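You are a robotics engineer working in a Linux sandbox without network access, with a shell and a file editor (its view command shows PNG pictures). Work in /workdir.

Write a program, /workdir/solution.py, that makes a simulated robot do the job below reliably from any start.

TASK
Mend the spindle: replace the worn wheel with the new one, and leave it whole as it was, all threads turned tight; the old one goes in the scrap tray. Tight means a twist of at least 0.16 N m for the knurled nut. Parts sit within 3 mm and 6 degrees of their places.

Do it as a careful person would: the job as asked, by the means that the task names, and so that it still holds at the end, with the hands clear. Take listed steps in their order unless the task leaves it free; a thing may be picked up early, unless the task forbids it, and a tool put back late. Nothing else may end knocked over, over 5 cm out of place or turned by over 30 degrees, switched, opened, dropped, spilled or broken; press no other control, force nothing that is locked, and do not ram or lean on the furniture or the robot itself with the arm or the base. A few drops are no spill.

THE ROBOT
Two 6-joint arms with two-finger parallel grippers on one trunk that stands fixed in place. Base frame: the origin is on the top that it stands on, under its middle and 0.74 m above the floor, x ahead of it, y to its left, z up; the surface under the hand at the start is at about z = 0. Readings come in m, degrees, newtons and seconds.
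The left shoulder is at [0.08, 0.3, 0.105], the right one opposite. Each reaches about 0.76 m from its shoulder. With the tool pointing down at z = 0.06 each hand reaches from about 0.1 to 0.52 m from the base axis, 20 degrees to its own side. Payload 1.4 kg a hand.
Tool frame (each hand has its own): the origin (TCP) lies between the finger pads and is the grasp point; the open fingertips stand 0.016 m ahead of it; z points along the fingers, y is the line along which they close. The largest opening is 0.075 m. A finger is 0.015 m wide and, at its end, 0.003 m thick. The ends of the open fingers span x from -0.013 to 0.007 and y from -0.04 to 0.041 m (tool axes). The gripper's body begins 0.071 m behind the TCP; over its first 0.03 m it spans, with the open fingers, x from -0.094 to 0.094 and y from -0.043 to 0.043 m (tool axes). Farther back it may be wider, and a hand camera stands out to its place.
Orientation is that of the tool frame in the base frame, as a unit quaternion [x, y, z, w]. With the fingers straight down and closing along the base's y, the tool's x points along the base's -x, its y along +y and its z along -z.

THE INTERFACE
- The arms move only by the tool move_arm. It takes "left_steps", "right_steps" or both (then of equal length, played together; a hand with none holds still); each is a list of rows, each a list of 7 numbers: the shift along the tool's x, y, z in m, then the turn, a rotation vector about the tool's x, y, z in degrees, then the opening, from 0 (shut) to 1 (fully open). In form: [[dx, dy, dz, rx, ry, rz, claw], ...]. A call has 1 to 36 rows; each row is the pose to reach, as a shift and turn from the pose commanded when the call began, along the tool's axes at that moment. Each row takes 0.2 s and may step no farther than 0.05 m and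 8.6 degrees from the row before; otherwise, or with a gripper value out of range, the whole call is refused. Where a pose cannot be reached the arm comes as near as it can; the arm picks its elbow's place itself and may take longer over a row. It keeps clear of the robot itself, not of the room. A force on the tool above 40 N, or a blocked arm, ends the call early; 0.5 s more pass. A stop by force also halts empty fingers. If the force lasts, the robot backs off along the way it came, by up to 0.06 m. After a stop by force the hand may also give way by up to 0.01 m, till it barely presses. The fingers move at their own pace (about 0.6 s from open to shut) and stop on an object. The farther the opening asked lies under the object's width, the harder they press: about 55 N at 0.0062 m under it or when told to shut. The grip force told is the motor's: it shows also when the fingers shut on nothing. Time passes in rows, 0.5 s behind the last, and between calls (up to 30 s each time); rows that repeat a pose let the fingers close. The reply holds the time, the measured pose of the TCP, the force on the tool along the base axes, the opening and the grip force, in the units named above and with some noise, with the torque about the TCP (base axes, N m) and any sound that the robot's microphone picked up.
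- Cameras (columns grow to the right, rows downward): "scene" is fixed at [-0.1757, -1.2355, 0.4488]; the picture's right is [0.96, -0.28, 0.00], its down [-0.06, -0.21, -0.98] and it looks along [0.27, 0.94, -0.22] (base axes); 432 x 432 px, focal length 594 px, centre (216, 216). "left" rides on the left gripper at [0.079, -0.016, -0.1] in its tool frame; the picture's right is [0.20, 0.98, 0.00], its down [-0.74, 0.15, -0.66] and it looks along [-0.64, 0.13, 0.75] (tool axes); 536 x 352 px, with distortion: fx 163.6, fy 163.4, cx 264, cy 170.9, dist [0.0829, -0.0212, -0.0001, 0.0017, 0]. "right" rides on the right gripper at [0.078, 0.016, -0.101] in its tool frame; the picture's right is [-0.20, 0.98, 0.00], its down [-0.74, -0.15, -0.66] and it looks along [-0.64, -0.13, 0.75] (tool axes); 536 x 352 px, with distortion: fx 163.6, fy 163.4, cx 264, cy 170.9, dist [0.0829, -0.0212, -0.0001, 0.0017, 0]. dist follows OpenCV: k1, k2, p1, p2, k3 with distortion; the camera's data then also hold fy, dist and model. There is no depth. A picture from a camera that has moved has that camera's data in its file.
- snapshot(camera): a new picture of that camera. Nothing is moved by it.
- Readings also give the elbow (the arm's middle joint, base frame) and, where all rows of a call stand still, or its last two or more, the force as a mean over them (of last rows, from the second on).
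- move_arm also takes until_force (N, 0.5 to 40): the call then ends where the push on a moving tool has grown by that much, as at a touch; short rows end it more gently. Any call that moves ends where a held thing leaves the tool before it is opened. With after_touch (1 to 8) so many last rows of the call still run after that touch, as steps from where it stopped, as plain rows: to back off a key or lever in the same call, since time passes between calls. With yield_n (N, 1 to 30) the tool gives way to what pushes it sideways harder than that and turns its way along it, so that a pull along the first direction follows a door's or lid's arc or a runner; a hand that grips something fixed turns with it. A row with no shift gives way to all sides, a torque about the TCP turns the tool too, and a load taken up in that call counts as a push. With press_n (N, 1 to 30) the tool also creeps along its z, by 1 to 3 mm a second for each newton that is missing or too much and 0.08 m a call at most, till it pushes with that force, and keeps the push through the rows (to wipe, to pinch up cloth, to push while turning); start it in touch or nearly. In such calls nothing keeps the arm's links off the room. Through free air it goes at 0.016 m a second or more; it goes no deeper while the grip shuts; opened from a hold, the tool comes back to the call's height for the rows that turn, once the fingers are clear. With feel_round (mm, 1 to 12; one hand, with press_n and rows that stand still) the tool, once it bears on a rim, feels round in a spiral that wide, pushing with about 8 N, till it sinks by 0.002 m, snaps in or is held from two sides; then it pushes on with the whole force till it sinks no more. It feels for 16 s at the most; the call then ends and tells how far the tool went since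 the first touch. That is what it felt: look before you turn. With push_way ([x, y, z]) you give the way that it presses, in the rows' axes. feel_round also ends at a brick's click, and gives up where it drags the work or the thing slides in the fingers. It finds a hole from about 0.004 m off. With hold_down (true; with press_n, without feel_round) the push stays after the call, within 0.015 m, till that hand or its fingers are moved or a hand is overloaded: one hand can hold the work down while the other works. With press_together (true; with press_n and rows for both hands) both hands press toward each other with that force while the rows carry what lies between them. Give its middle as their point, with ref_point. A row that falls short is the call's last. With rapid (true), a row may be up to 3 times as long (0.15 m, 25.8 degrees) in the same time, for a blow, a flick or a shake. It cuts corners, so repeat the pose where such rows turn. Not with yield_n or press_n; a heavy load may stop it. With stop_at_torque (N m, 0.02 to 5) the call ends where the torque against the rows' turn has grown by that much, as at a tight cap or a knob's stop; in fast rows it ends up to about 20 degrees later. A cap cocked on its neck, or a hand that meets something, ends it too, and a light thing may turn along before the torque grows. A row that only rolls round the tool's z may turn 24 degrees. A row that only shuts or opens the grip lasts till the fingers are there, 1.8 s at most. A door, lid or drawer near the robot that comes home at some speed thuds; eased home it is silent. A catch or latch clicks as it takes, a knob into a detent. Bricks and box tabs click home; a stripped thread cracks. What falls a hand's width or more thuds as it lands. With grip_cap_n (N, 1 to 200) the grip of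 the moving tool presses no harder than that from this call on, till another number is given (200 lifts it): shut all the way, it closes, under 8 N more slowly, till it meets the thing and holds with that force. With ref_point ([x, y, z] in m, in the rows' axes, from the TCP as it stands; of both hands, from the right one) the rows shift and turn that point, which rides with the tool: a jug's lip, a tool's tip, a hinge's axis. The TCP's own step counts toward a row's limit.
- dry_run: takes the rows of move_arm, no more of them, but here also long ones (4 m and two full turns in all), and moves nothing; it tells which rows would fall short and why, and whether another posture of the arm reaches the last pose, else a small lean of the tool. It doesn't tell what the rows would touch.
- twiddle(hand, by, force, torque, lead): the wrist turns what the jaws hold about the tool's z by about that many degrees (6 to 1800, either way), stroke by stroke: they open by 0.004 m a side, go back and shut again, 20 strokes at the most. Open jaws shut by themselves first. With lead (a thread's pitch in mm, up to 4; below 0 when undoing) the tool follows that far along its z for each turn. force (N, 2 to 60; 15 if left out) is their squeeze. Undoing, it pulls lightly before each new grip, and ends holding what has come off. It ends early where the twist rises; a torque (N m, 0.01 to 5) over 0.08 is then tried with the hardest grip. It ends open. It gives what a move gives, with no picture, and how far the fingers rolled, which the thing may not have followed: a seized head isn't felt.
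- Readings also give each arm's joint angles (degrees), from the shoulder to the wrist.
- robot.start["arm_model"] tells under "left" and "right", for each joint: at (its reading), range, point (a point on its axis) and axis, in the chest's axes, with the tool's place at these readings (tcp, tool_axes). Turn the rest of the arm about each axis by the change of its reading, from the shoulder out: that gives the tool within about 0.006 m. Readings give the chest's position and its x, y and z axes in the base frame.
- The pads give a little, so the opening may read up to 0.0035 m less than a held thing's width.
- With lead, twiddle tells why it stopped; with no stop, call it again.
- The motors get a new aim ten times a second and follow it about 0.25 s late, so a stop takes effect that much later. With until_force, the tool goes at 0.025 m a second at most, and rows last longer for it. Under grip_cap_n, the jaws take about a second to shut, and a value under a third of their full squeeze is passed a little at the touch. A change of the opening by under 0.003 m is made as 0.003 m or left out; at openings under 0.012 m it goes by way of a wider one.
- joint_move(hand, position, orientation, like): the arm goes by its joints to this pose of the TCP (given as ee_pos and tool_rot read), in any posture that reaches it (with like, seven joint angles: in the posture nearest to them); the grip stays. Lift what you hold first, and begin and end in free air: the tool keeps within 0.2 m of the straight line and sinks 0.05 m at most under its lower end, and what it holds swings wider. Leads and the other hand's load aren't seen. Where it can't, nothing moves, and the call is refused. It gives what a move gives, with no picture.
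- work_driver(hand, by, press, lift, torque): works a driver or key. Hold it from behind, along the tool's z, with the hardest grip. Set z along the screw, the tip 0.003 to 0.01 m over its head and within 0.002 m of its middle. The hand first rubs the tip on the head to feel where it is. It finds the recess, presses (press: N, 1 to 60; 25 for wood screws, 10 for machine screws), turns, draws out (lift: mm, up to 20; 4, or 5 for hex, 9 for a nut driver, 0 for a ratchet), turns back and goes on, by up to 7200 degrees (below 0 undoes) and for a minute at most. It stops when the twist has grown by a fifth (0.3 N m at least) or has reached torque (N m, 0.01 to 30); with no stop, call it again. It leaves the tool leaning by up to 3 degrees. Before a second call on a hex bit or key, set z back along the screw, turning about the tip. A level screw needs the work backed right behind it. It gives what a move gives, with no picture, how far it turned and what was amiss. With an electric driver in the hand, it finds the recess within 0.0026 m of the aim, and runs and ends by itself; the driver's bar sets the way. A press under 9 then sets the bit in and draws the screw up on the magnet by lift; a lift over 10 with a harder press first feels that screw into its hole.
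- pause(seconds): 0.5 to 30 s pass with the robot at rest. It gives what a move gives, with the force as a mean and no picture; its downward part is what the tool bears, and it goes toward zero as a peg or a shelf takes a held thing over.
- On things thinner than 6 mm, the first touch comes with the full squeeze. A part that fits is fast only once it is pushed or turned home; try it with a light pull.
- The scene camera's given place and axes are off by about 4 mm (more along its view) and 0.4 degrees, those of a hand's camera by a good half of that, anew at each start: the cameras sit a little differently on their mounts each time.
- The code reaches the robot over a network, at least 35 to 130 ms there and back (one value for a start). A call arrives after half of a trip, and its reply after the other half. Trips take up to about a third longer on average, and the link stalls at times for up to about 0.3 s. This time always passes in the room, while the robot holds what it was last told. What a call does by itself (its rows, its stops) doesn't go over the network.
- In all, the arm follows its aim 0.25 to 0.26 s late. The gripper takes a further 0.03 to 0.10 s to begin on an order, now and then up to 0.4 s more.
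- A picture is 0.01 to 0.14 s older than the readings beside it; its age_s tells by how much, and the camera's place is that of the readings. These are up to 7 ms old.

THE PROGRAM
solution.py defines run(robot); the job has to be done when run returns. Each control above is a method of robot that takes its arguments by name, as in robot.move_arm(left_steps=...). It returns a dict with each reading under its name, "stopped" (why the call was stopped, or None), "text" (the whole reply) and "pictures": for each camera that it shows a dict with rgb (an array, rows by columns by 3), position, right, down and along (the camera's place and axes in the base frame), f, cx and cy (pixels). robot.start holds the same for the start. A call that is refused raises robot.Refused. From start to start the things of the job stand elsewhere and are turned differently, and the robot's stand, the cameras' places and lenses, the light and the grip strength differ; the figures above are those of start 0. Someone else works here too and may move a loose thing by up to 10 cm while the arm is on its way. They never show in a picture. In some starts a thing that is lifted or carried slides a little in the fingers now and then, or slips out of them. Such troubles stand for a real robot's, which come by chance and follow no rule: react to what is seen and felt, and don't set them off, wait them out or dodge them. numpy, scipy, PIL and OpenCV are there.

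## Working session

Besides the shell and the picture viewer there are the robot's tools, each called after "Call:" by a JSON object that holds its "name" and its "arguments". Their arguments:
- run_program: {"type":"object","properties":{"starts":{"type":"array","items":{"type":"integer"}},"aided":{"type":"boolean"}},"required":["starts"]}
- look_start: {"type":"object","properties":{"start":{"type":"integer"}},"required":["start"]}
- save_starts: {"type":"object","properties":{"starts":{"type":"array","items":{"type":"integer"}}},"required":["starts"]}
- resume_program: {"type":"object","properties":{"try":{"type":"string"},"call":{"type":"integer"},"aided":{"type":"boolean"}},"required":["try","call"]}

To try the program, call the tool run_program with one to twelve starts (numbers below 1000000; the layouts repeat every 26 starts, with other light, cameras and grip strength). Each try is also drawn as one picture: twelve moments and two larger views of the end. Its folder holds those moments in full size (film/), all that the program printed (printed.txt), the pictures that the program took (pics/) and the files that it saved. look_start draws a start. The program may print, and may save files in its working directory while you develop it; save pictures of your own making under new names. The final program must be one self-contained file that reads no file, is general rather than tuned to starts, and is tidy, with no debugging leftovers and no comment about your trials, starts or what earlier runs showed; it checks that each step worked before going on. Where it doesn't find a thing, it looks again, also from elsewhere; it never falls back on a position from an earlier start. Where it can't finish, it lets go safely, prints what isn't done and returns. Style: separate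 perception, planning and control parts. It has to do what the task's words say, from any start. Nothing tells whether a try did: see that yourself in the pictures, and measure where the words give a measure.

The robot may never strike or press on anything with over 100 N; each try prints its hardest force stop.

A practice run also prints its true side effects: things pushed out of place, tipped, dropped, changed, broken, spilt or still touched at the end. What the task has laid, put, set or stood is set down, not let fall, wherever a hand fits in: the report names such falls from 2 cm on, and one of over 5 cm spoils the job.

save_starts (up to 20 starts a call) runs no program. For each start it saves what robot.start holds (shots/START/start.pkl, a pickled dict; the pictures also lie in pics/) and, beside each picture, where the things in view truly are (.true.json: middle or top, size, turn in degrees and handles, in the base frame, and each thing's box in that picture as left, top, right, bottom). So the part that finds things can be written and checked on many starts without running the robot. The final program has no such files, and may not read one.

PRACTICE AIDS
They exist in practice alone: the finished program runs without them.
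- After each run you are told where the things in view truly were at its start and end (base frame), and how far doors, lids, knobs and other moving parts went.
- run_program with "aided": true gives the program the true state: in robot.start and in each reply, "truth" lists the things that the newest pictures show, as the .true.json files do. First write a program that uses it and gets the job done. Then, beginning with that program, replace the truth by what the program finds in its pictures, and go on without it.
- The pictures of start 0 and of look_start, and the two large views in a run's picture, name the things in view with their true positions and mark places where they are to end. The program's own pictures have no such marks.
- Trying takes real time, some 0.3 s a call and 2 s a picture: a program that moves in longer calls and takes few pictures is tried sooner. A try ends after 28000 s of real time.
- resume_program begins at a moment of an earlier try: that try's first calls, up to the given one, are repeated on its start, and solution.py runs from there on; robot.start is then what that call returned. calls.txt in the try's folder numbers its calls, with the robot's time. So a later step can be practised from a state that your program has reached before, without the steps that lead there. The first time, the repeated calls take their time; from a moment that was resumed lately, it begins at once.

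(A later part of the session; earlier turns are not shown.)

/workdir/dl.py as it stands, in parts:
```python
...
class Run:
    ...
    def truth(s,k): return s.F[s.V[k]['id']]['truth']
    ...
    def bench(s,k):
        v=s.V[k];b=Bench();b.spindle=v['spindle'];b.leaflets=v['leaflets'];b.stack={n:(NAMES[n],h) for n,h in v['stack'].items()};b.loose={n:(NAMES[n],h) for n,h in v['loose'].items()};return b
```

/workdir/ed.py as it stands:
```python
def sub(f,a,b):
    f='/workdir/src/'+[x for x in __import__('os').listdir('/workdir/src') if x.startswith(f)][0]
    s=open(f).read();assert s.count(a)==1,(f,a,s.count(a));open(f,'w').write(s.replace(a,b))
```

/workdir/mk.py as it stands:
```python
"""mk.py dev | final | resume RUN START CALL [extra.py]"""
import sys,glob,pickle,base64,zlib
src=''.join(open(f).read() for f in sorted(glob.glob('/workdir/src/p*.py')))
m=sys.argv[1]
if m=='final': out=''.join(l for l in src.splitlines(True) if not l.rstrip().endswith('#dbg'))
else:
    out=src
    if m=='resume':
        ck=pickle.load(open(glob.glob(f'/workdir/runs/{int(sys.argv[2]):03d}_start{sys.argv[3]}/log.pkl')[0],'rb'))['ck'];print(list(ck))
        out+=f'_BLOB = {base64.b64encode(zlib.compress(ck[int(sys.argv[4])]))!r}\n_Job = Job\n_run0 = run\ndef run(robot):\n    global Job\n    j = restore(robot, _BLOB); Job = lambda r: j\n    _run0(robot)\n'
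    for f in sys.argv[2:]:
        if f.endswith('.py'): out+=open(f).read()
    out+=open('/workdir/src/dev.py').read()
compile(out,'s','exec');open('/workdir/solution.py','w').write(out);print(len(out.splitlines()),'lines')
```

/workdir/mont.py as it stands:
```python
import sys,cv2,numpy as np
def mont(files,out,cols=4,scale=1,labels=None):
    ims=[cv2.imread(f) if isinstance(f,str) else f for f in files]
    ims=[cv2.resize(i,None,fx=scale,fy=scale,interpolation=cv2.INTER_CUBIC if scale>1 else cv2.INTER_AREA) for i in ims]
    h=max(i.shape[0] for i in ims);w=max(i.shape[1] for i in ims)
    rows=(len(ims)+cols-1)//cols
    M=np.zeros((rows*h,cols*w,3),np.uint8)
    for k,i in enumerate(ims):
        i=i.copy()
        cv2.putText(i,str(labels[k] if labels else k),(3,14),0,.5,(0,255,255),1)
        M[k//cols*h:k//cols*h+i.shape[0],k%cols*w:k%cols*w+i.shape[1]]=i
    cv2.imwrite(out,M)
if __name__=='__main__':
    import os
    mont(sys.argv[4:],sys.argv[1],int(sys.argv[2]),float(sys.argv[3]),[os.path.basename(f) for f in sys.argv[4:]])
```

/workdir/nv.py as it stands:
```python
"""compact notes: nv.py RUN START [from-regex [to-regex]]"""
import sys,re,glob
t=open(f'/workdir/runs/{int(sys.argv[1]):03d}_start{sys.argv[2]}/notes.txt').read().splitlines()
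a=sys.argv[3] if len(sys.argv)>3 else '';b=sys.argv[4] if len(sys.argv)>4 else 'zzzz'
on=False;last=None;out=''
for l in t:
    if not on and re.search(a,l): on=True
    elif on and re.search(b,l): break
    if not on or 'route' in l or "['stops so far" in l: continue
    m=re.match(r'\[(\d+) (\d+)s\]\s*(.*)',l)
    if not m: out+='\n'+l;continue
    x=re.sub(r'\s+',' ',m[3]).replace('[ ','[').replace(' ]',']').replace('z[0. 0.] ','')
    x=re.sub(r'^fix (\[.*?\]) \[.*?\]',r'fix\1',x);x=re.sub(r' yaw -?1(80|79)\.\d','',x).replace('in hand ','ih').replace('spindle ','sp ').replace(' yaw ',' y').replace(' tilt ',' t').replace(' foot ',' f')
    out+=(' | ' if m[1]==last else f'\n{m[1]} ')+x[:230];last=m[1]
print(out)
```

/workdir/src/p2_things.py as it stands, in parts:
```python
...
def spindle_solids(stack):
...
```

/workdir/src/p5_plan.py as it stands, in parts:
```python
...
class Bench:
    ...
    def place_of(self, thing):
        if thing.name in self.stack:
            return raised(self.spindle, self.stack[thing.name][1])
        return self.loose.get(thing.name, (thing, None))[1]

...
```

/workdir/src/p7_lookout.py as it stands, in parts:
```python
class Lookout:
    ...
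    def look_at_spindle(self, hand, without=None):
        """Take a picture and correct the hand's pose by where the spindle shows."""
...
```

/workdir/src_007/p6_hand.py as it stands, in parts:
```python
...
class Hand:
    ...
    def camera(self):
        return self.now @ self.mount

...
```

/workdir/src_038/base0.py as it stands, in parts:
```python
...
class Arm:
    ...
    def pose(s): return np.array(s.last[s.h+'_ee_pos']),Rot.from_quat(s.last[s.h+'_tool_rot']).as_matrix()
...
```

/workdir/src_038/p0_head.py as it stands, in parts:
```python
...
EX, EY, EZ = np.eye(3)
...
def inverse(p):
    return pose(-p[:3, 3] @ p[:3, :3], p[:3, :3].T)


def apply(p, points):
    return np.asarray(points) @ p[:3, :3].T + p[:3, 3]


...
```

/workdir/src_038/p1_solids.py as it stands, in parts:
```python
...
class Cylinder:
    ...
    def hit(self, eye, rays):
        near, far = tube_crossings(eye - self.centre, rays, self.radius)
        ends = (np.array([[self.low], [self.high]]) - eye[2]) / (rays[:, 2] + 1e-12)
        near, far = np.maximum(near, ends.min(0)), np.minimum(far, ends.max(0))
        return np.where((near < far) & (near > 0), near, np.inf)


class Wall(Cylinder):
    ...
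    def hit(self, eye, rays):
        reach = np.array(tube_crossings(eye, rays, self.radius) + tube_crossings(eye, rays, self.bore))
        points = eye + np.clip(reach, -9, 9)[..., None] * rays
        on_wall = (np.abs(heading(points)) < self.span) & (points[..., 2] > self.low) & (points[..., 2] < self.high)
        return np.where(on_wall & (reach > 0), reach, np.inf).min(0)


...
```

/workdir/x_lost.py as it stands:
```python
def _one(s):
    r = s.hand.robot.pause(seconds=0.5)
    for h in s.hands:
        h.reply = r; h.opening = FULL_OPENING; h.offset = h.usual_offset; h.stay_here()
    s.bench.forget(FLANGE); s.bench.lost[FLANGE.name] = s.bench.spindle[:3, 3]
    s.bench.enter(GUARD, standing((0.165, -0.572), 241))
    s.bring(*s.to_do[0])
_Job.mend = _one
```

Call:
{"name": "resume_program", "arguments": {"try": "042_start178", "call": 221, "aided": true}}

```text
start 178: the program ran to its end; ended at 688 s after 53 calls; force stops 0; side effects: none; picture: runs/045_start178/film.png
truly, at the start (base frame, m): new wheel middle [0.183, -0.359, 0.016], turned -45.0 degrees; wheel flange middle [0.2, -0.17, 0.113], turned -90.0 degrees; wheel guard middle [0.2, -0.17, 0.117], turned -90.0 degrees; worn wheel middle [0.2, -0.17, 0.09], turned -90.0 degrees; scrap top [0.183, 0.056, 0.004], turned -91.0 degrees; leaflet middle [0.446, -0.204, 0.133], turned -90.0 degrees; scrap tray middle [0.183, 0.056, 0.015], turned -91.0 degrees; tumbler lid middle [0.22, 0.565, 0.011], turned -90.0 degrees
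truly, at the end (base frame, m): new wheel middle [0.183, -0.359, 0.016], turned -45.0 degrees; wheel flange middle [0.174, -0.195, 0.082], turned -83.0 degrees; wheel guard middle [0.165, -0.572, 0.053], turned 151.0 degrees; knurled nut middle [0.343, -0.564, 0.007], turned -131.0 degrees; worn wheel middle [0.2, -0.17, 0.09], turned -91.0 degrees; guide pillar middle [0.099, -0.695, 0.053], turned -90.0 degrees; leaflet middle [0.446, -0.204, 0.133], turned -90.0 degrees; guide pillar middle [0.051, -0.695, 0.053], turned -90.0 degrees; die bush middle [0.18, -0.75, 0.011], turned -90.0 degrees; die spring middle [0.245, -0.765, 0.015], turned -90.0 degrees; punch middle [0.051, -0.74, 0.034], turned -90.0 degrees; white tool block middle [0.075, -0.77, 0.013], turned -90.0 degrees; scrap tray middle [0.183, 0.056, 0.015], turned -91.0 degrees
Trouble: the flange does not lie as it did.
Trouble: the flange does not lie as it did.
Trouble: no hand gets at the flange.
Trouble: no hand gets at the flange.
Trouble: no hand gets at the flange.
Trouble: no hand gets at the flange.
Trouble: no hand gets at the flange.
Trouble: no hand gets at the flange.
Trouble: no hand gets at the flange.
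Trouble: no hand gets at the flange.
Trouble: no hand gets at the flange.
Trouble: no hand gets at the flange.
Stopped: the flange could not be brought to the table.
Not done: flange to the table, worn wheel to the tray, new wheel to the spindle, flange to the spindle, nut to the spindle, guard to the spindle.
```

```bash
cd /workdir && python3 nv.py 45 178 | cut -c1-260 | head -60; cat b4.py; cat dl.py
```

```text
2 resync (0.0, 0.0) 0.0749
3 resync (0.00028284271247460747, 0.15019767383104393) 0.0749 | STEP flange table
5 find flange [('[164. -200.9 84.3] z[49.7 26.2] y-10.3', 0.77, 56, '')] T[0.174, -0.195] f0.056 y-83 t101
9 look at flange [164. -200.9 63.] y-10.3 [(0.0, 0), (0.0, 0)] T[0.174, -0.195] f0.056 y-83 t101 | find flange [] T[0.174, -0.195] f0.056 y-83 t101 | TROUBLE the flange does not lie as it did | STEP flange table
10 sp 0.78 109 | fix[6.2 -5.5 -9.9] | on sp flange 0.13 16 [0.1 -0.2 108.9] z[-0.2 0.3] y0.0 T[0.174, -0.195] f0.056 y-83 t101 | on sp flange 0.14 24 [-0.3 0.6 134.9] z[-1. 0.6] y0.0 T[0.174, -0.195] f0.056 y-83 t101
14 find flange [] T[0.174, -0.195] f0.056 y-83 t101
16 find flange [('[163.8 -202.7 84.2] z[49.9 25.8] y25.2', 0.78, 60, '')] T[0.174, -0.195] f0.056 y-83 t101
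20 look at flange [163.8 -202.7 63.] y25.2 [(0.0, 0), (0.0, 0)] T[0.174, -0.195] f0.056 y-83 t101 | find flange [] T[0.174, -0.195] f0.056 y-83 t101 | TROUBLE the flange does not lie as it did | STEP flange table
21 sp 0.88 125 | fix[0. -3.7 -4.3] | on sp flange 0.2 22 [-0.3 0.1 111.4] z[-1.1 -0.8] y-0.0 T[0.174, -0.195] f0.056 y-83 t101 | on sp flange 0.2 22 [-0.3 0.1 111.4] z[-1.1 -0.8] y-0.0 T[0.174, -0.195] f0.056 y-83 t101
24 find flange [] T[0.174, -0.195] f0.056 y-83 t101
26 find flange [('[163.9 -203. 84.2] z[49.9 25.7] y36.9', 0.82, 63, '')] T[0.174, -0.195] f0.056 y-83 t101 | TROUBLE no hand gets at the flange | STEP flange table
28 find flange [] T[0.174, -0.195] f0.056 y-83 t101
30 find flange [('[163.9 -202.8 84.2] z[49.9 25.6] y36.8', 0.82, 63, '')] T[0.174, -0.195] f0.056 y-83 t101 | TROUBLE no hand gets at the flange | STEP flange table
32 find flange [('[164.4 -200.7 84.3] z[49.7 26.1] y7.1', 0.82, 57, '')] T[0.174, -0.195] f0.056 y-83 t101 | TROUBLE no hand gets at the flange | STEP flange table
33 sp 0.86 219 | fix[0.1 -1.1 -0.2] | on sp flange 0.26 19 [0.1 0.1 113.8] z[0.3 0.1] y-0.0 T[0.174, -0.195] f0.056 y-83 t101 | on sp flange 0.27 20 [0. -0. 114.4] z[-0. -0.] y0.0 T[0.174, -0.195] f0.056 y-83 t101
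34 find flange [] T[0.174, -0.195] f0.056 y-83 t101
36 find flange [('[164. -202.9 84.4] z[50. 25.5] y36.7', 0.78, 60, '')] T[0.174, -0.195] f0.056 y-83 t101 | TROUBLE no hand gets at the flange | STEP flange table
38 find flange [] T[0.174, -0.195] f0.056 y-83 t101
40 find flange [('[164. -202.6 84.3] z[49.8 25.8] y37.0', 0.82, 61, '')] T[0.174, -0.195] f0.056 y-83 t101 | TROUBLE no hand gets at the flange | STEP flange table
42 find flange [] T[0.174, -0.195] f0.056 y-83 t101
44 find flange [('[163.8 -203. 84.3] z[49.9 25.6] y25.1', 0.8, 60, '')] T[0.174, -0.195] f0.056 y-83 t101 | TROUBLE no hand gets at the flange | STEP flange table
46 find flange [('[164.1 -201. 84.4] z[49.6 26.3] y12.6', 0.76, 51, '')] T[0.174, -0.195] f0.056 y-83 t101 | TROUBLE no hand gets at the flange | STEP flange table
47 sp 0.85 214 | fix[0.1 -1.1 -0.3] | on sp flange 0.24 18 [0.1 0.1 113.8] z[0.3 0.2] y-0.0 T[0.174, -0.195] f0.056 y-83 t101 | on sp flange 0.24 18 [0.1 0.1 113.8] z[0.3 0.2] y-0.0 T[0.174, -0.195] f0.056 y-83 t101
48 find flange [('[164.1 -201.2 84.5] z[49.6 26.2] y12.9', 0.81, 56, '')] T[0.174, -0.195] f0.056 y-83 t101 | TROUBLE no hand gets at the flange | STEP flange table
49 sp 0.84 214 | fix[0. -0.9 -0.2] | on sp flange 0.27 20 [0.1 0.1 113.8] z[0.3 0.2] y-0.0 T[0.174, -0.195] f0.056 y-83 t101 | on sp flange 0.27 20 [0.1 0.1 113.8] z[0.3 0.2] y-0.0 T[0.174, -0.195] f0.056 y-83 t101
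50 find flange [('[164.2 -201.3 84.3] z[49.7 26.] y12.8', 0.82, 58, '')] T[0.174, -0.195] f0.056 y-83 t101 | TROUBLE no hand gets at the flange | STEP flange table
51 sp 0.85 216 | fix[-0.1 -0.7 -0.1] | on sp flange 0.25 18 [0.1 0.1 113.7] z[0.3 0.] y0.0 T[0.174, -0.195] f0.056 y-83 t101 | on sp flange 0.26 19 [0. -0. 114.7] z[-0.1 -0.] y0.0 T[0.174, -0.195] f0.056 y-83 t101
52 find flange [('[164.3 -201.5 84.3] z[49.7 26.1] y25.5', 0.83, 61, '')] T[0.174, -0.195] f0.056 y-83 t101 | TROUBLE no hand gets at the flange
53 real 415
from sim import *
import collections
C=collections.Counter();seed=int(sys.argv[1])
for s in range(seed,26,4):
    r=R2(start(s));r.top=r.carry=0;j=r.job=Job(r);l=j.lookout=L2(r,j.hands,j.bench);l.T=truth(s);g=l.g=np.random.default_rng([s,seed]);l.survey();b0=j.bench
    for part,off in ((FLANGE,(GUARD,NUT)),(NUT,(GUARD,)),(NEW_WHEEL,STACK)):
        keep=dict(b0.stack),dict(b0.loose)
        for o in off: b0.forget(o)
        a=g.uniform(-180,180);le=g.choice([101,75,90]) if part is not NEW_WHEEL else g.choice([90,25])
        d=.036 if part is not NEW_WHEEL else .04
        P=pose(axes=turn((a+180)*EZ)@turn(le*EY));c=b0.spindle[:3,3]+d*radial(a)+(HOUSING_TOP+half_height(part,P))*EZ
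        b0.enter(part,pose(c)@P@pose(-part.height/2*EZ));t=time.time()
        p=plan_grasp(j.hands,b0,part,'table');t=time.time()-t;q=plan_shove(j.hands,b0,part)
        print(s,part.name,'az',round(a),'lean',le,'grasp',p and (p[0].side,round(lean(p[1]@pose(axes=TOOL_DOWN)))),'shove',q is not None,f'{t:.0f}s',flush=True)
        b0.stack,b0.loose=keep
"""offline helpers for new-format logs"""
import numpy as np, cv2, pickle, glob, time, sys
from mont import mont
from dv import big, dots, start, truth
np.set_printoptions(precision=4, suppress=True, linewidth=200)
for f in sorted(glob.glob('/workdir/src/p*.py')): exec(open(f).read())
def log(n, s): return pickle.load(open(f'/workdir/runs/{n:03d}_start{s}/log.pkl','rb'))
def frames(L):
    st={};out={}
    for e in L['log']:
        st.update({k:v for k,v in e['r'].items() if k not in('pictures','truth')})
        for c,p in e['r'].get('pictures',{}).items(): out[e['n'],c]=dict(p=p,c=c,w=st.get(c+'_width'),st=dict(st),truth={t['name']:t for t in e['r'].get('truth',[])})
    return out
def deser(ss):
    out=[]
    for n,d in ss:
        o=globals()[n].__new__(globals()[n]);o.__dict__.update(d);out.append(o)
    return out
def overlay(p,items,s=3):
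    im=big(p,s);P=Picture(p)
    for solids,seen,screens in items:
        E=outline(P,solids,seen,screens) if isinstance(solids,list) else solids
        if not len(E.points): continue
        sc=EdgeScan(P,E,seen,np.zeros(3),7);o,b=sc.nearest_edges(.8);ok=(b>.3)&(abs(o)<.8);c=E.colours!=''
        dots(im,sc.pixels[ok&c],s,(0,255,0));dots(im,sc.pixels[~ok&c],s,(0,0,255));dots(im,sc.pixels[~c],s,(255,255,0),0)
    return im
def fmt(T): return f"{(T[:3,3]*1e3).round(1)} z{np.degrees(T[:2,2]).round(1)} yaw {heading(T[:3,0]):.1f}"
def crop(im,uv,s,half):
    x,y=int(uv[0]*s),int(uv[1]*s);pad=cv2.copyMakeBorder(im,half,half,half,half,0)
    x=min(max(x,0),im.shape[1]);y=min(max(y,0),im.shape[0])
    return pad[y:y+2*half,x:x+2*half]
VERB=[0]
def note(*a):
    if VERB[0]: print(*a)
def tru(n): return ''
def turn_onto(a, b):
    axis = np.cross(a, b)
    return unit(axis) * np.degrees(np.arctan2(np.linalg.norm(axis), a @ b))
NAMES={t.name:t for t in (*STACK,NEW_WHEEL,TRAY)}
class Run:
    def __init__(s,n,st):
        s.L=log(n,st);s.F=frames(s.L);s.V={v['id'][0]:v for v in s.L['views']}
    def p(s,k): return s.F[s.V[k]['id']]['p']
    def truth(s,k): return s.F[s.V[k]['id']]['truth']
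    def view(s,k):
        v=s.V[k];return hand_view(Picture(s.p(k)),v['camera']@inverse(v['mount']),v['mount'],v['width'])
    def bench(s,k):
        v=s.V[k];b=Bench();b.spindle=v['spindle'];b.leaflets=v['leaflets'];b.stack={n:(NAMES[n],h) for n,h in v['stack'].items()};b.loose={n:(NAMES[n],h) for n,h in v['loose'].items()};return b
```

```bash
cd /workdir && cat f11.py; python3 f11.py 45 178 5 9 20 32
```

```text
from dl import *
n,s=int(sys.argv[1]),int(sys.argv[2]);R=Run(n,s);ims=[]
for k in map(int,sys.argv[3:]):
    im=big(R.p(k),1).copy();cv2.putText(im,str(k),(5,20),0,.7,(0,255,255),2);ims.append(im)
while len(ims)%3: ims.append(ims[0]*0)
cv2.imwrite('v/a.png',np.vstack([np.hstack(ims[i:i+3]) for i in range(0,len(ims),3)]))
```

View /workdir/v/a.png

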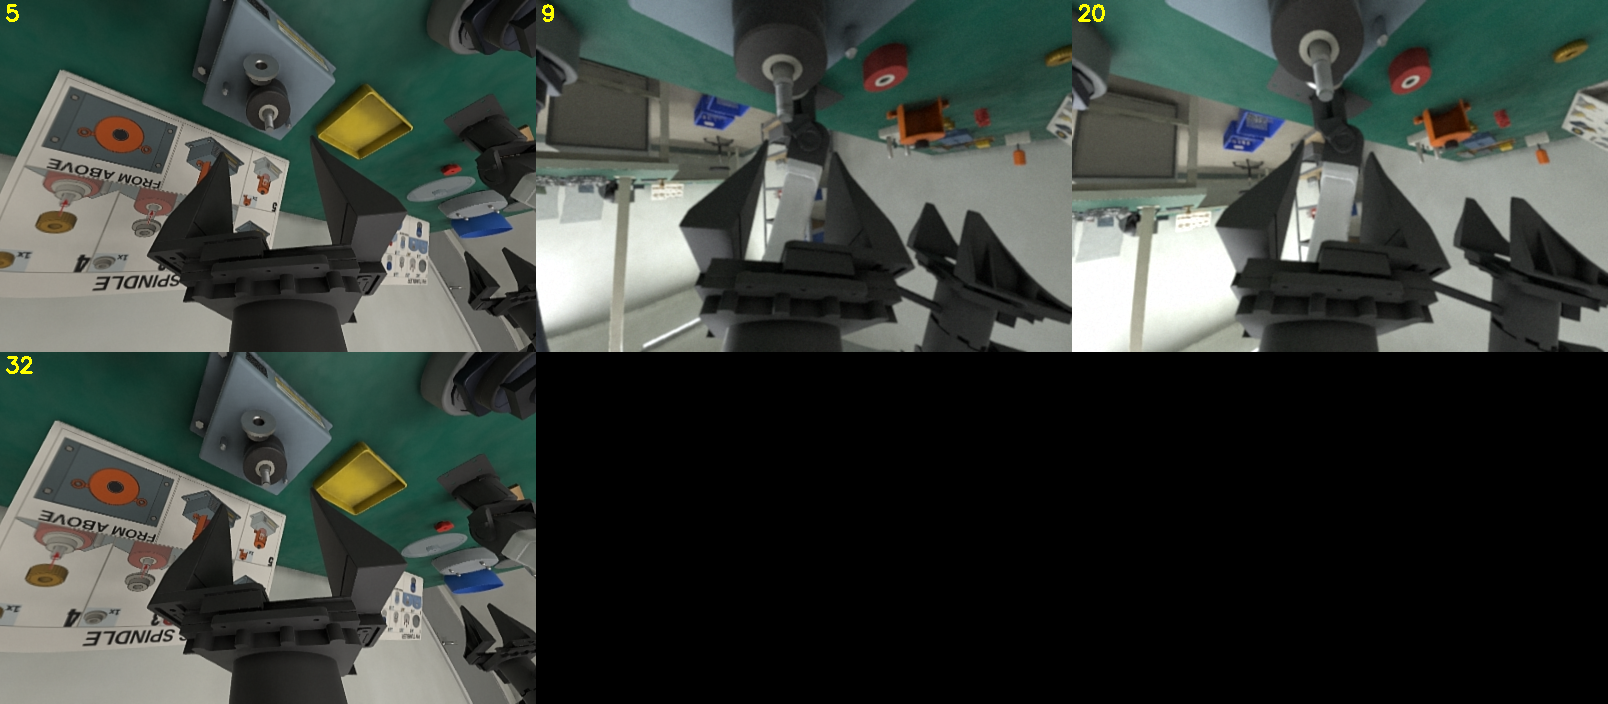

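```bash
cd /workdir && cat > /tmp/e.py <<'E'
import sys; sys.path.insert(0,'/workdir')
from ed import sub
sub('p5', '''    def distance(self, points, skip=()):
''', '''    def behind_spindle(self, part, camera):
        """Whether the spindle hides the middle of a part from a camera in that pose."""
        eye, middle = apply(inverse(self.spindle), [camera[:3, 3], apply(self.place_of(part), part.height / 2 * EZ)])
        return any(solid.hit(eye, (middle - eye)[None])[0] < 1 for solid in spindle_solids(self.stack.values()))

    def distance(self, points, skip=()):
''')
sub('p8', '''            if part.name in self.bench.stack:
                self.lookout.look_at_spindle(hand)
''', '''            if part.name in self.bench.stack or self.bench.behind_spindle(part, hand.now @ hand.mount):
                self.lookout.look_at_spindle(hand)
''')
E
python3 /tmp/e.py; python3 mk.py resume 43 178 156 x_lost.py
```

```text
[24, 46, 156, 178, 200, 237, 265, 389]
2214 lines
```

Call:
{"name": "resume_program", "arguments": {"try": "042_start178", "call": 221, "aided": true}}

```text
start 178: the program ran to its end; ended at 875 s after 269 calls; force stops 13, the hardest at 60 N; side effects: none; picture: runs/046_start178/film.png
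truly, at the start (base frame, m): new wheel middle [0.183, -0.359, 0.016], turned -45.0 degrees; wheel flange middle [0.2, -0.17, 0.113], turned -90.0 degrees; wheel guard middle [0.2, -0.17, 0.117], turned -90.0 degrees; worn wheel middle [0.2, -0.17, 0.09], turned -90.0 degrees; scrap top [0.183, 0.056, 0.004], turned -91.0 degrees; leaflet middle [0.446, -0.204, 0.133], turned -90.0 degrees; scrap tray middle [0.183, 0.056, 0.015], turned -91.0 degrees; tumbler lid middle [0.22, 0.565, 0.011], turned -90.0 degrees
truly, at the end (base frame, m): new wheel middle [0.183, -0.359, 0.016], turned -45.0 degrees; wheel flange middle [0.25, -0.464, 0.007], turned 96.0 degrees; wheel guard middle [0.165, -0.572, 0.053], turned 151.0 degrees; knurled nut middle [0.343, -0.564, 0.007], turned -131.0 degrees; worn wheel middle [0.2, -0.17, 0.09], turned -91.0 degrees; guide pillar middle [0.099, -0.695, 0.053], turned -90.0 degrees; leaflet middle [0.446, -0.204, 0.133], turned -90.0 degrees; guide pillar middle [0.051, -0.695, 0.053], turned -90.0 degrees; die bush middle [0.18, -0.75, 0.011], turned -90.0 degrees; die spring middle [0.245, -0.765, 0.015], turned -90.0 degrees; punch middle [0.051, -0.74, 0.034], turned -90.0 degrees; white tool block middle [0.075, -0.77, 0.013], turned -90.0 degrees; scrap tray middle [0.176, 0.056, 0.015], turned -93.0 degrees
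Trouble: the flange slipped out of the fingers.
Trouble: the flange slipped out of the fingers.
Trouble: the flange does not lie as it did.
Trouble: the flange does not lie as it did.
Trouble: the flange does not lie as it did.
Trouble: the flange does not lie as it did.
Trouble: the flange does not lie as it did.
Trouble: the flange slipped out of the fingers.
The new wheel is on, the nut is tight, the guard is back and the worn wheel lies in the scrap tray.
```

```bash
cd /workdir && python3 nv.py 46 178 | cut -c1-300 | head -60
```

```text
2 resync (0.0, 0.0) 0.0749
3 resync (0.00028284271247460747, 0.15019767383104393) 0.0749 | STEP flange table
5 find flange [('[164. -200.9 84.3] z[49.7 26.2] y-10.3', 0.77, 56, '')] T[0.174, -0.195] f0.056 y-83 t101
9 sp 0.77 113 | fix[6.2 -5.3 -11.3]
14 sp 0.82 243 | fix[-1.7 6.2 -2.]
20 ih[(0.41, 41), (0.44, 44)] | took left 0.036 [-4.1 0. 9.8] z[49.3 0.] T[0.169, -0.2] f0.142 y-100 t107
21 EXTRA ['heard: thud', 'stopped in row 24 (left hand): the held thing left the tool; the commanded pose is now the measured one'] | STOP left stopped in row 24 (left hand): the held thing left the tool; the commanded pose is now the measured one 0.1768 64.2
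22 resync (0.0005744562646538072, 0.15810712506805105) 0.0 | TROUBLE the flange slipped out of the fingers
23 STEP flange table
25 find flange [('[261.3 -22.1 0.3] y-0.0', 0.88, 47, 'UD')] T[0.263, -0.024] f0.0 y-164 t180
29 look at flange [256. -24.6 0.3] y-0.0 [(1.0, 86), (0.59, 71)] T[0.263, -0.024] f0.0 y-164 t180
34 look at flange [255.9 -24.6 1.] y-0.0 [(0.8, 84), (0.48, 40)] T[0.263, -0.024] f0.0 y-164 t180
40 ih[(0.88, 58)] | took right 0.0357 [8.5 -0.2 19.3] z[-35.3 -0.] T[0.254, -0.028] f0.034 y-164 t179
41 EXTRA ['stopped in row 5 (right hand): the held thing left the tool; the commanded pose is now the measured one'] | STOP right stopped in row 5 (right hand): the held thing left the tool; the commanded pose is now the measured one 0.3952 178.0
42 resync (0.0004582575694955759, 0.0) 0.0 | TROUBLE the flange slipped out of the fingers
43 STEP flange table
45 find flange [('[268.6 -47.6 0.1] y-0.0', 0.96, 52, 'UD'), ('[272.4 -42.4 1.2] y0.0', 0.59, 38, '')] T[0.271, -0.045] f0.0 y-176 t180
49 look at flange [269.6 -48.1 1.] y0.0 [(0.68, 71), (0.61, 74)] T[0.271, -0.045] f0.0 y-176 t180 | find flange [('[269.6 -48. 1.] y0.0', 0.68, 71, 'UD'), ('[269.6 -48.1 1.] y0.0', 0.68, 71, 'UD')] T[0.271, -0.045] f0.0 y-176 t180
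53 look at flange [270.9 -49.3 -0.] y0.0 [(0.54, 53), (0.38, 42)] T[0.271, -0.045] f0.0 y-176 t180 | find flange [('[270.9 -49.3 -0.] y0.0', 0.54, 53, 'UD')] T[0.271, -0.045] f0.0 y-176 t180
59 ih[(0.3, 18), (0.5, 29)] | took left 0.036 [7.6 0. 19.] z[-35.3 0.] T[0.27, -0.044] f0.033 y-176 t179
61 ih[(0.14, 4), (0.56, 29)] | SLID [7.6 0. 19.] z[-35.3 0.] -> [14.1 1.7 20.7] z[-43.8 0.2] | park [397.7 153.6 18.4] z[18.9 52.] y70.0 0
68 ROLLED 0.0364 [418.1 205.6 22.6] z[-8.4 -23.7] y-110.3 [-2.0, -0.3, 0.8] T[0.415, 0.193] f-0.012 y5 t118
71 look at flange [412.1 184.3 6.1] y0.0 [(0.8, 135), (1.0, 104)] T[0.412, 0.18] f0.0 y29 t180 | STEP flange table
74 look at flange [413.3 181.6 1.2] y0.0 [(0.53, 56), (0.89, 84)] T[0.412, 0.18] f0.0 y29 t180 | TROUBLE the flange does not lie as it did | STEP flange table
77 look at flange [412.2 183.9 0.6] y0.0 [(1.0, 97), (0.72, 109)] T[0.412, 0.18] f0.0 y29 t180
81 look at flange [413.1 184. -0.] y0.0 [(0.95, 119), (0.68, 127)] T[0.412, 0.18] f0.0 y29 t180
87 ih[(0.94, 92), (0.98, 97)] | took left 0.036 [-6.3 -1.2 19.9] z[30.4 -0.] T[0.413, 0.18] f0.035 y29 t180
89 ih[(0.41, 63)] | park [406.8 158.8 18.7] z[-55.4 9.8] y-10.0 0
96 ROLLED 0.0367 [363.6 166.4 25.6] z[43.4 -7.8] y171.3 [1.5, 0.3, 1.6] T[0.374, 0.166] f-0.008 y-113 t76
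99 look at flange [391.2 161.7 7.4] y0.0 [(0.15, 14), (0.64, 44)] T[0.4, 0.159] f0.0 y-59 t180 | find flange [('[407.2 159.3 3.] y0.0', 0.75, 52, 'UD'), ('[391.2 161.7 7.4] y0.0', 0.64, 44, 'UD')] T[0.4, 0.159] f0.0 y-59 t180 | TROUBLE the flange does not lie as it did
100 STEP flange table
103 look at flange [398.5 162.5 0.9] y0.0 [(1.0, 96), (0.73, 114)] T[0.4, 0.159] f0.0 y-59 t180
106 look at flange [398.6 162.4 0.9] y0.0 [(1.0, 99), (0.71, 108)] T[0.4, 0.159] f0.0 y-59 t180
109 look at flange [399.8 162.1 0.1] y0.0 [(0.98, 121), (0.65, 118)] T[0.4, 0.159] f0.0 y-59 t180
114 ih[(0.94, 93)] | took left 0.0367 [-7.7 -1. 20.2] z[30.4 0.] T[0.401, 0.159] f0.034 y-59 t179
116 ih[(0.41, 63), (0.55, 67)] | SLID [-7.7 -1. 20.2] z[30.4 0.] -> [-1.4 -1. 17.5] z[13.7 -1.9] | park [346.8 228.8 18.7] z[-55.4 9.8] y-10.0 0
117 EXTRA ['stopped in row 5 (left hand): the force on the tool passed its limit at 40 N (the readings are from after the stop); the commanded pose is now the measured one'] | STOP left stopped in row 5 (left hand): the force on the tool passed its limit at 40 N (the readings are from after the stop
118 resync (0.0008774964387391962, 0.1613961007600877) 0.0367
119 EXTRA ['stopped in row 3 (left hand): the force on the tool passed its limit at 51 N (the readings are from after the stop); the commanded pose is now the measured one'] | STOP left stopped in row 3 (left hand): the force on the tool passed its limit at 51 N (the readings are from after the stop
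120 resync (0.00044721359549996766, 0.0) 0.0367
121 EXTRA ['stopped in row 4 (left hand): the force on the tool passed its limit at 60 N (the readings are from after the stop); the commanded pose is now the measured one'] | STOP left stopped in row 4 (left hand): the force on the tool passed its limit at 60 N (the readings are from after the stop
122 resync (0.0003741657386774178, 0.0) 0.0367
123 EXTRA ['stopped in row 4 (left hand): the force on the tool passed its limit at 57 N (the readings are from after the stop); the commanded pose is now the measured one'] | STOP left stopped in row 4 (left hand): the force on the tool passed its limit at 57 N (the readings are from after the stop
124 resync (0.00024494897427831914, 0.0) 0.0367
125 EXTRA ['stopped in row 5 (left hand): the force on the tool passed its limit at 56 N (the readings are from after the stop); the commanded pose is now the measured one'] | STOP left stopped in row 5 (left hand): the force on the tool passed its limit at 56 N (the readings are from after the stop
126 resync (0.00022360679774997608, 0.0) 0.0367
127 EXTRA ['stopped in row 3 (left hand): the force on the tool passed its limit at 42 N (the readings are from after the stop); the commanded pose is now the measured one'] | STOP left stopped in row 3 (left hand): the force on the tool passed its limit at 42 N (the readings are from after the stop
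128 resync (0.00020000000000000573, 0.2457624254646747) 0.0378
129 ROLLED 0.0378 [323.4 228.5 36.7] z[46.8 -12.5] y168.4 [0.5, 1.3, 2.6] T[0.334, 0.223] f0.001 y-103 t90
132 look at flange [331.1 227.1 15.9] y-0.0 [(0.17, 17), (0.23, 15)] T[0.356, 0.221] f0.0 y-122 t180 | find flange [('[363.3 221.7 6.4] y0.0', 0.8, 56, 'UD'), ('[364.3 221.4 16.9] y0.0', 0.59, 54, '')] T[0.356, 0.221] f0.0 y-122 t180 | STEP flange table
135 look at flange [358.6 223.1 2.] y0.0 [(0.53, 58), (0.89, 85)] T[0.356, 0.221] f0.0 y-122 t180 | TROUBLE the flange does not lie as it did | STEP flange table
138 look at flange [355. 224.5 1.6] y0.0 [(1.0, 99), (0.69, 100)] T[0.356, 0.221] f0.0 y-122 t180
141 look at flange [356.2 224.5 0.9] y0.0 [(1.0, 122), (0.69, 127)] T[0.356, 0.221] f0.0 y-122 t180
146 ih[(0.81, 84)] | took left 0.0367 [-8.8 -0.9 19.5] z[30.4 0.] T[0.356, 0.22] f0.034 y-121 t180
148 ih[(0.4, 58), (0.52, 63)] | SLID [-8.8 -0.9 19.5] z[30.4 0.] -> [-4.2 -2.1 15.8] z[15.3 -0.4] | park [375.3 125.6 18.7] z[-43.1 36.2] y-40.0 0
149 EXTRA ['stopped in row 4 (left hand): the force on the tool passed its limit at 40 N (the readings are from after the stop); the commanded pose is now the measured one'] | STOP left stopped in row 4 (left hand): the force on the tool passed its limit at 40 N (the readings are from after the stop
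150 resync (0.00044721359549995833, 0.1102255651211375) 0.036
151 EXTRA ['stopped in row 3 (left hand): the force on the tool passed its limit at 44 N (the readings are from after the stop); the commanded pose is now the measured one'] | STOP left stopped in row 3 (left hand): the force on the tool passed its limit at 44 N (the readings are from after the stop
152 resync (0.0002449489742783192, 0.10127781764839125) 0.036
```

```bash
cd /workdir && python3 nv.py 46 178 | cut -c1-330 | tail -n +61 | grep -v "resync\|EXTRA"; ls runs | sed 's/_start.*//' | uniq -c | awk '{printf "%s:%s ", $2,$1}'; grep -l ROLLED runs/*/notes.txt 2>/dev/null; cat nv.py
```

```text
160 ROLLED 0.0367 [360.6 145. 37.1] z[37.7 -32.1] y146.1 [1.6, 0.6, 0.6] T[0.365, 0.135] f0.01 y-125 t89
163 look at flange [371.6 136.5 9.7] y0.0 [(0.24, 23), (0.55, 42)] T[0.383, 0.122] f0.0 y158 t180 | find flange [('[391.1 120.9 3.3] y0.0', 0.81, 57, 'UD')] T[0.383, 0.122] f0.0 y158 t180 | TROUBLE the flange does not lie as it did | STEP flange table
166 look at flange [386.4 123.9 0.8] y0.0 [(1.0, 97), (0.68, 98)] T[0.383, 0.122] f0.0 y158 t180
169 look at flange [380.2 122.8 0.9] y0.0 [(1.0, 97), (0.75, 118)] T[0.383, 0.122] f0.0 y158 t180
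173 look at flange [381.6 122.5 0.3] y0.0 [(1.0, 122), (0.68, 125)] T[0.383, 0.122] f0.0 y158 t180
179 ih[(0.94, 91)] | took left 0.036 [-8.2 -1.1 20.] z[30.4 0.] T[0.383, 0.121] f0.033 y158 t179
181 ih[(0.4, 61), (0.51, 68)] | SLID [-8.2 -1.1 20.] z[30.4 0.] -> [-4.2 -1.2 19.2] z[17.7 -1.7] | park [406.5 157.6 18.7] z[-52.9 19.2] y-20.0 0
190 ROLLED 0.0367 [384.3 162.5 35.] z[44.8 -20.4] y161.1 [0.9, 0.2, -0.2] T[0.392, 0.157] f0.006 y67 t88
193 look at flange [400.9 156.2 9.4] y-0.0 [(0.19, 18), (0.12, 12)] T[0.413, 0.149] f0.0 y9 t180 | find flange [('[421.6 147.1 2.5] y0.0', 0.8, 56, 'UD')] T[0.413, 0.149] f0.0 y9 t180 | TROUBLE the flange does not lie as it did | STEP flange table
196 look at flange [411.4 151.9 0.6] y0.0 [(1.0, 96), (0.78, 126)] T[0.413, 0.149] f0.0 y9 t180
199 look at flange [412.7 151.1 0.7] y0.0 [(1.0, 100), (0.7, 104)] T[0.413, 0.149] f0.0 y9 t180
203 look at flange [414.2 151.4 -0.1] y0.0 [(1.0, 122), (0.67, 121)] T[0.413, 0.149] f0.0 y9 t180
209 ih[(0.82, 84)] | took left 0.0367 [-9.3 -1. 20.2] z[30.4 0.] T[0.412, 0.149] f0.033 y9 t179
211 ih[(0.45, 62)] | park [376. 126.6 18.7] z[-48.7 28.1] y-30.0 0
218 ROLLED 0.0378 [331.2 153.3 19.] z[37.7 -21.7] y149.4 [1.9, -0.9, 1.5] T[0.338, 0.147] f-0.004 y-146 t34
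221 look at flange [337.1 149. 5.3] y-0.0 [(0.91, 118), (0.44, 59)] T[0.332, 0.15] f0.0 y-151 t0 | STEP flange table
225 look at flange [327. 153.2 3.3] y-0.0 [(0.85, 99), (0.4, 50)] T[0.332, 0.15] f0.0 y-151 t0
228 look at flange [326.7 153.3 3.6] y-0.0 [(0.85, 96), (0.3, 31)] T[0.332, 0.15] f0.0 y-151 t0
232 look at flange [326.1 152.5 4.4] y-0.0 [(0.9, 96), (0.51, 21)] T[0.332, 0.15] f0.0 y-151 t0
238 ih[(0.74, 66)] | SLID [4.2 0. 21.] z[-21.5 0.] -> [6.7 -0.1 21.7] z[-21.5 0.] | took right 0.0245 [6.7 -0.1 21.7] z[-21.5 0.] T[0.33, 0.149] f0.034 y-151 t1
240 ih[(0.91, 90)] | park [270. -440. 0.] z[-0. -0.] y-10.0 0
244 STEP flange table
246 find flange [('[269.1 -440.1 -0.1] y-0.0', 0.77, 49, ''), ('[264.9 -436.5 -0.9] y0.0', 0.59, 40, 'UD')] T[0.28, -0.435] f0.0 y126 t0
249 look at flange [269.9 -438.8 -0.9] y-0.0 [(0.79, 85), (0.55, 29)] T[0.28, -0.435] f0.0 y126 t0
252 look at flange [270.9 -437.9 -1.2] y-0.0 [(0.92, 98), (0.51, 36)] T[0.28, -0.435] f0.0 y126 t0
256 ih[(0.88, 80)] | took right 0.0248 [3.5 -0.1 22.9] z[-16.8 -0.] T[0.278, -0.434] f0.033 y126 t2
258 ih[(0.86, 77)] | park [240. -470. 0.] z[-0. -0.] y-60.0 0
263 down -0.005 [240.1 -468.5 -0.4] z[0.1 -0.2] y-59.7 [0.1, 0.2, 4.6]
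267 look at flange [240.5 -467.9 -0.5] y-59.7 [(0.81, 88), (0.56, 29)] T[0.25, -0.464] f0.0 y96 t0
269 real 626
003:1 004:1 005:1 006:4 007:4 008:4 009:4 010:1 011:8 012:12 013:12 014:1 015:1 016:1 017:1 018:1 019:1 020:1 021:1 022:1 023:12 024:1 025:1 026:1 027:12 028:1 029:12 030:1 031:1 032:12 033:1 034:1 035:12 036:1 037:12 038:12 039:12 040:12 041:12 042:12 043:1 044:1 045:1 046:1 runs/017_start47/notes.txt
runs/021_start47/notes.txt
runs/022_start47/notes.txt
runs/034_start95/notes.txt
runs/046_start178/notes.txt
"""compact notes: nv.py RUN START [from-regex [to-regex]]"""
import sys,re,glob
t=open(f'/workdir/runs/{int(sys.argv[1]):03d}_start{sys.argv[2]}/notes.txt').read().splitlines()
a=sys.argv[3] if len(sys.argv)>3 else '';b=sys.argv[4] if len(sys.argv)>4 else 'zzzz'
on=False;last=None;out=''
for l in t:
    if not on and re.search(a,l): on=True
    elif on and re.search(b,l): break
    if not on or 'route' in l or "['stops so far" in l: continue
    m=re.match(r'\[(\d+) (\d+)s\]\s*(.*)',l)
    if not m: out+='\n'+l;continue
    x=re.sub(r'\s+',' ',m[3]).replace('[ ','[').replace(' ]',']').replace('z[0. 0.] ','')
    x=re.sub(r'^fix (\[.*?\]) \[.*?\]',r'fix\1',x);x=re.sub(r' yaw -?1(80|79)\.\d','',x).replace('in hand ','ih').replace('spindle ','sp ').replace(' yaw ',' y').replace(' tilt ',' t').replace(' foot ',' f')
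    out+=(' | ' if m[1]==last else f'\n{m[1]} ')+x[:230];last=m[1]
print(out)
```

```bash
cd /workdir && for r in "22 47" "34 95"; do python3 nv.py $r | grep -A1 "ROLLED\|park" | cut -c1-260; echo; done; python3 nv.py 46 178 | grep "^24[0-4]" | cut -c1-300
cat > /tmp/t.py <<'E'
import sys; sys.path.insert(0,'/workdir')
from dl import *
R=Run(46,178)
for k in (20,40,59,61,68,87,89,96,114,116,146,148,179,181,190,209,211,218):
    t=R.truth(k).get('wheel flange'); print(k,t and (t['centre'],t.get('tilt')))
E
python3 /tmp/t.py; python3 f11.py 46 178 14 20 40 61 68 87 89 96 218
```

```text
25 ih[(0.36, 55)] | park [446.8 278.8 18.7] z[-55.4 9.8] y-10.0 0
32 ROLLED 0.0377 [393.9 289.1 17.7] z[42.2 -6.9] y170.1 [2.6, -0.6, -0.5] T[0.403, 0.288] f-0.003 y135 t28
35 look at flange [401.1 287.4 2.7] y0.0 [(0.95, 119), (0.41, 53)] T[0.399, 0.289] f0.0 y138 t0 | STEP flange table
--
45 ih[(0.9, 85)] | park [440. 280. 0.] z[0. -0.] y-0.0 0
50 down -0.005 [438.3 281.4 2.] z[0.4 0.1] y0.4 [-1.0, -0.6, 6.4]
--
66 ih[(0.76, 53)] | park [316. -372.2 16.7] z[-52.9 19.2] y-20.0 0
73 ROLLED 0.0326 [263.5 -352.8 16.7] z[40.5 -14.6] y160.0 [1.8, -0.7, 1.0] T[0.281, -0.351] f-0.003 y29 t26
76 look at nut [270. -355. 0.7] y-0.0 [(0.94, 78)] T[0.277, -0.349] f0.0 y26 t0 | STEP nut table
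--
88 ih[(0.94, 47)] | park [310. -370. 0.] z[-0. 0.] y-20.0 0
93 down -0.005 [313.7 -370.7 -0.] z[-0.7 0.] y-20.2 [-1.5, 0.5, 2.6]
--
115 ih[(0.88, 83)] | park [440. 280. 0.] z[0. -0.] y-0.0 0
120 down -0.005 [438.1 280.9 2.1] z[0.5 0.1] y0.3 [-1.5, -0.1, 4.9]
--
135 ih[(0.89, 58)] | park [310. -376.3 16.4] z[0. 55.4] y90.0 0
142 ROLLED 0.0323 [308.6 -319. 19.8] z[0.1 -35.2] y-89.3 [-0.6, -1.5, 0.7] T[0.316, -0.325] f-0.003 y170 t138
145 look at nut [309. -325.2 0.7] y0.0 [(1.0, 82)] T[0.316, -0.325] f-0.003 y170 t138 | STEP nut table
--
157 ih[(0.95, 62)] | park [310. -370. -0.] z[0. -0.] y-20.0 0
162 down -0.005 [309.1 -369.5 -0.4] z[0.3 0.] y-19.7 [-0.9, -0.4, 4.3]

14 ih[(0.87, 52)] | park [93.8 91.1 16.4] z[54.5 -9.6] y-10.0 0
21 ROLLED 0.0324 [145.9 81.7 19.8] z[-35. 6.2] y169.7 [-1.8, -0.9, 1.2] T[0.128, 0.086] f-0.003 y-87 t147
24 look at nut [137.7 82.5 0.7] y-0.0 [(0.95, 90)] T[0.128, 0.086] f-0.003 y-87 t147 | TEST go | STEP nut spindle
--
67 ih[(0.81, 54)] | park [436. -372.2 16.7] z[-52.9 19.2] y-20.0 0
74 ROLLED 0.0324 [391.1 -353.9 20.1] z[41.2 -14.6] y159.4 [1.8, -0.5, 1.6] T[0.396, -0.354] f-0.004 y-109 t85
77 look at nut [406.1 -359.1 8.1] y0.0 [(0.38, 25)] T[0.397, -0.354] f-0.003 y-110 t90 | find nut [('[402.1 -357.4 16.7] z[51.7 -22.9] y-26.4', 1.0, 88, ''), ('[414. -362.7 14.6] z[-51.6 23.1] y-20.2', 0.87, 81, '')] T[0.397, -0.354] f-0.003 y-110 t90 | STEP n
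--
130 ih[(0.81, 57)] | park [436. -372.2 16.7] z[-52.9 19.2] y-20.0 0
136 EXTRA ['stopped in row 11 (right hand): the held thing left the tool; the commanded pose is now the measured one'] | STOP right stopped in row 11 (right hand): the held thing left the tool; the commanded pose is now the measured one 0.0185 1.8
--
138 ROLLED 0.0324 [395.9 -354.8 16.3] z[40.7 -14.2] y159.6 [-0.2, -0.7, 0.1] T[0.398, -0.354] f0.0 y-155 t1
141 look at nut [405.9 -359.3 0.2] y-0.0 [(0.89, 67)] T[0.398, -0.354] f0.0 y-155 t0 | STEP nut spindle

240 ih[(0.91, 90)] | park [270. -440. 0.] z[-0. -0.] y-10.0 0
241 EXTRA ['stopped in row 4 (right hand): the held thing left the tool; the commanded pose is now the measured one'] | STOP right stopped in row 4 (right hand): the held thing left the tool; the commanded pose is now the measured one 0.0018 0.6
242 resync (0.0003316624790355579, 0.0) 0.0 | TROUBLE the flange slipped out of the fingers
244 STEP flange table
20 ([0.169, -0.2, 0.168], 107)
40 ([0.254, -0.028, 0.041], 179)
59 ([0.27, -0.044, 0.041], 179)
61 ([0.4, 0.157, 0.06], 106)
68 ([0.415, 0.193, 0.015], 118)
87 ([0.413, 0.18, 0.042], 180)
89 ([0.398, 0.164, 0.054], 101)
96 ([0.374, 0.166, 0.02], 76)
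114 ([0.401, 0.159, 0.042], 179)
116 ([0.337, 0.231, 0.05], 102)
146 ([0.356, 0.22, 0.041], 180)
148 ([0.365, 0.132, 0.053], 103)
179 ([0.383, 0.121, 0.04], 179)
181 ([0.394, 0.161, 0.056], 101)
190 ([0.392, 0.157, 0.03], 88)
209 ([0.412, 0.149, 0.041], 179)
211 ([0.365, 0.133, 0.052], 102)
218 ([0.338, 0.147, 0.017], 34)
```

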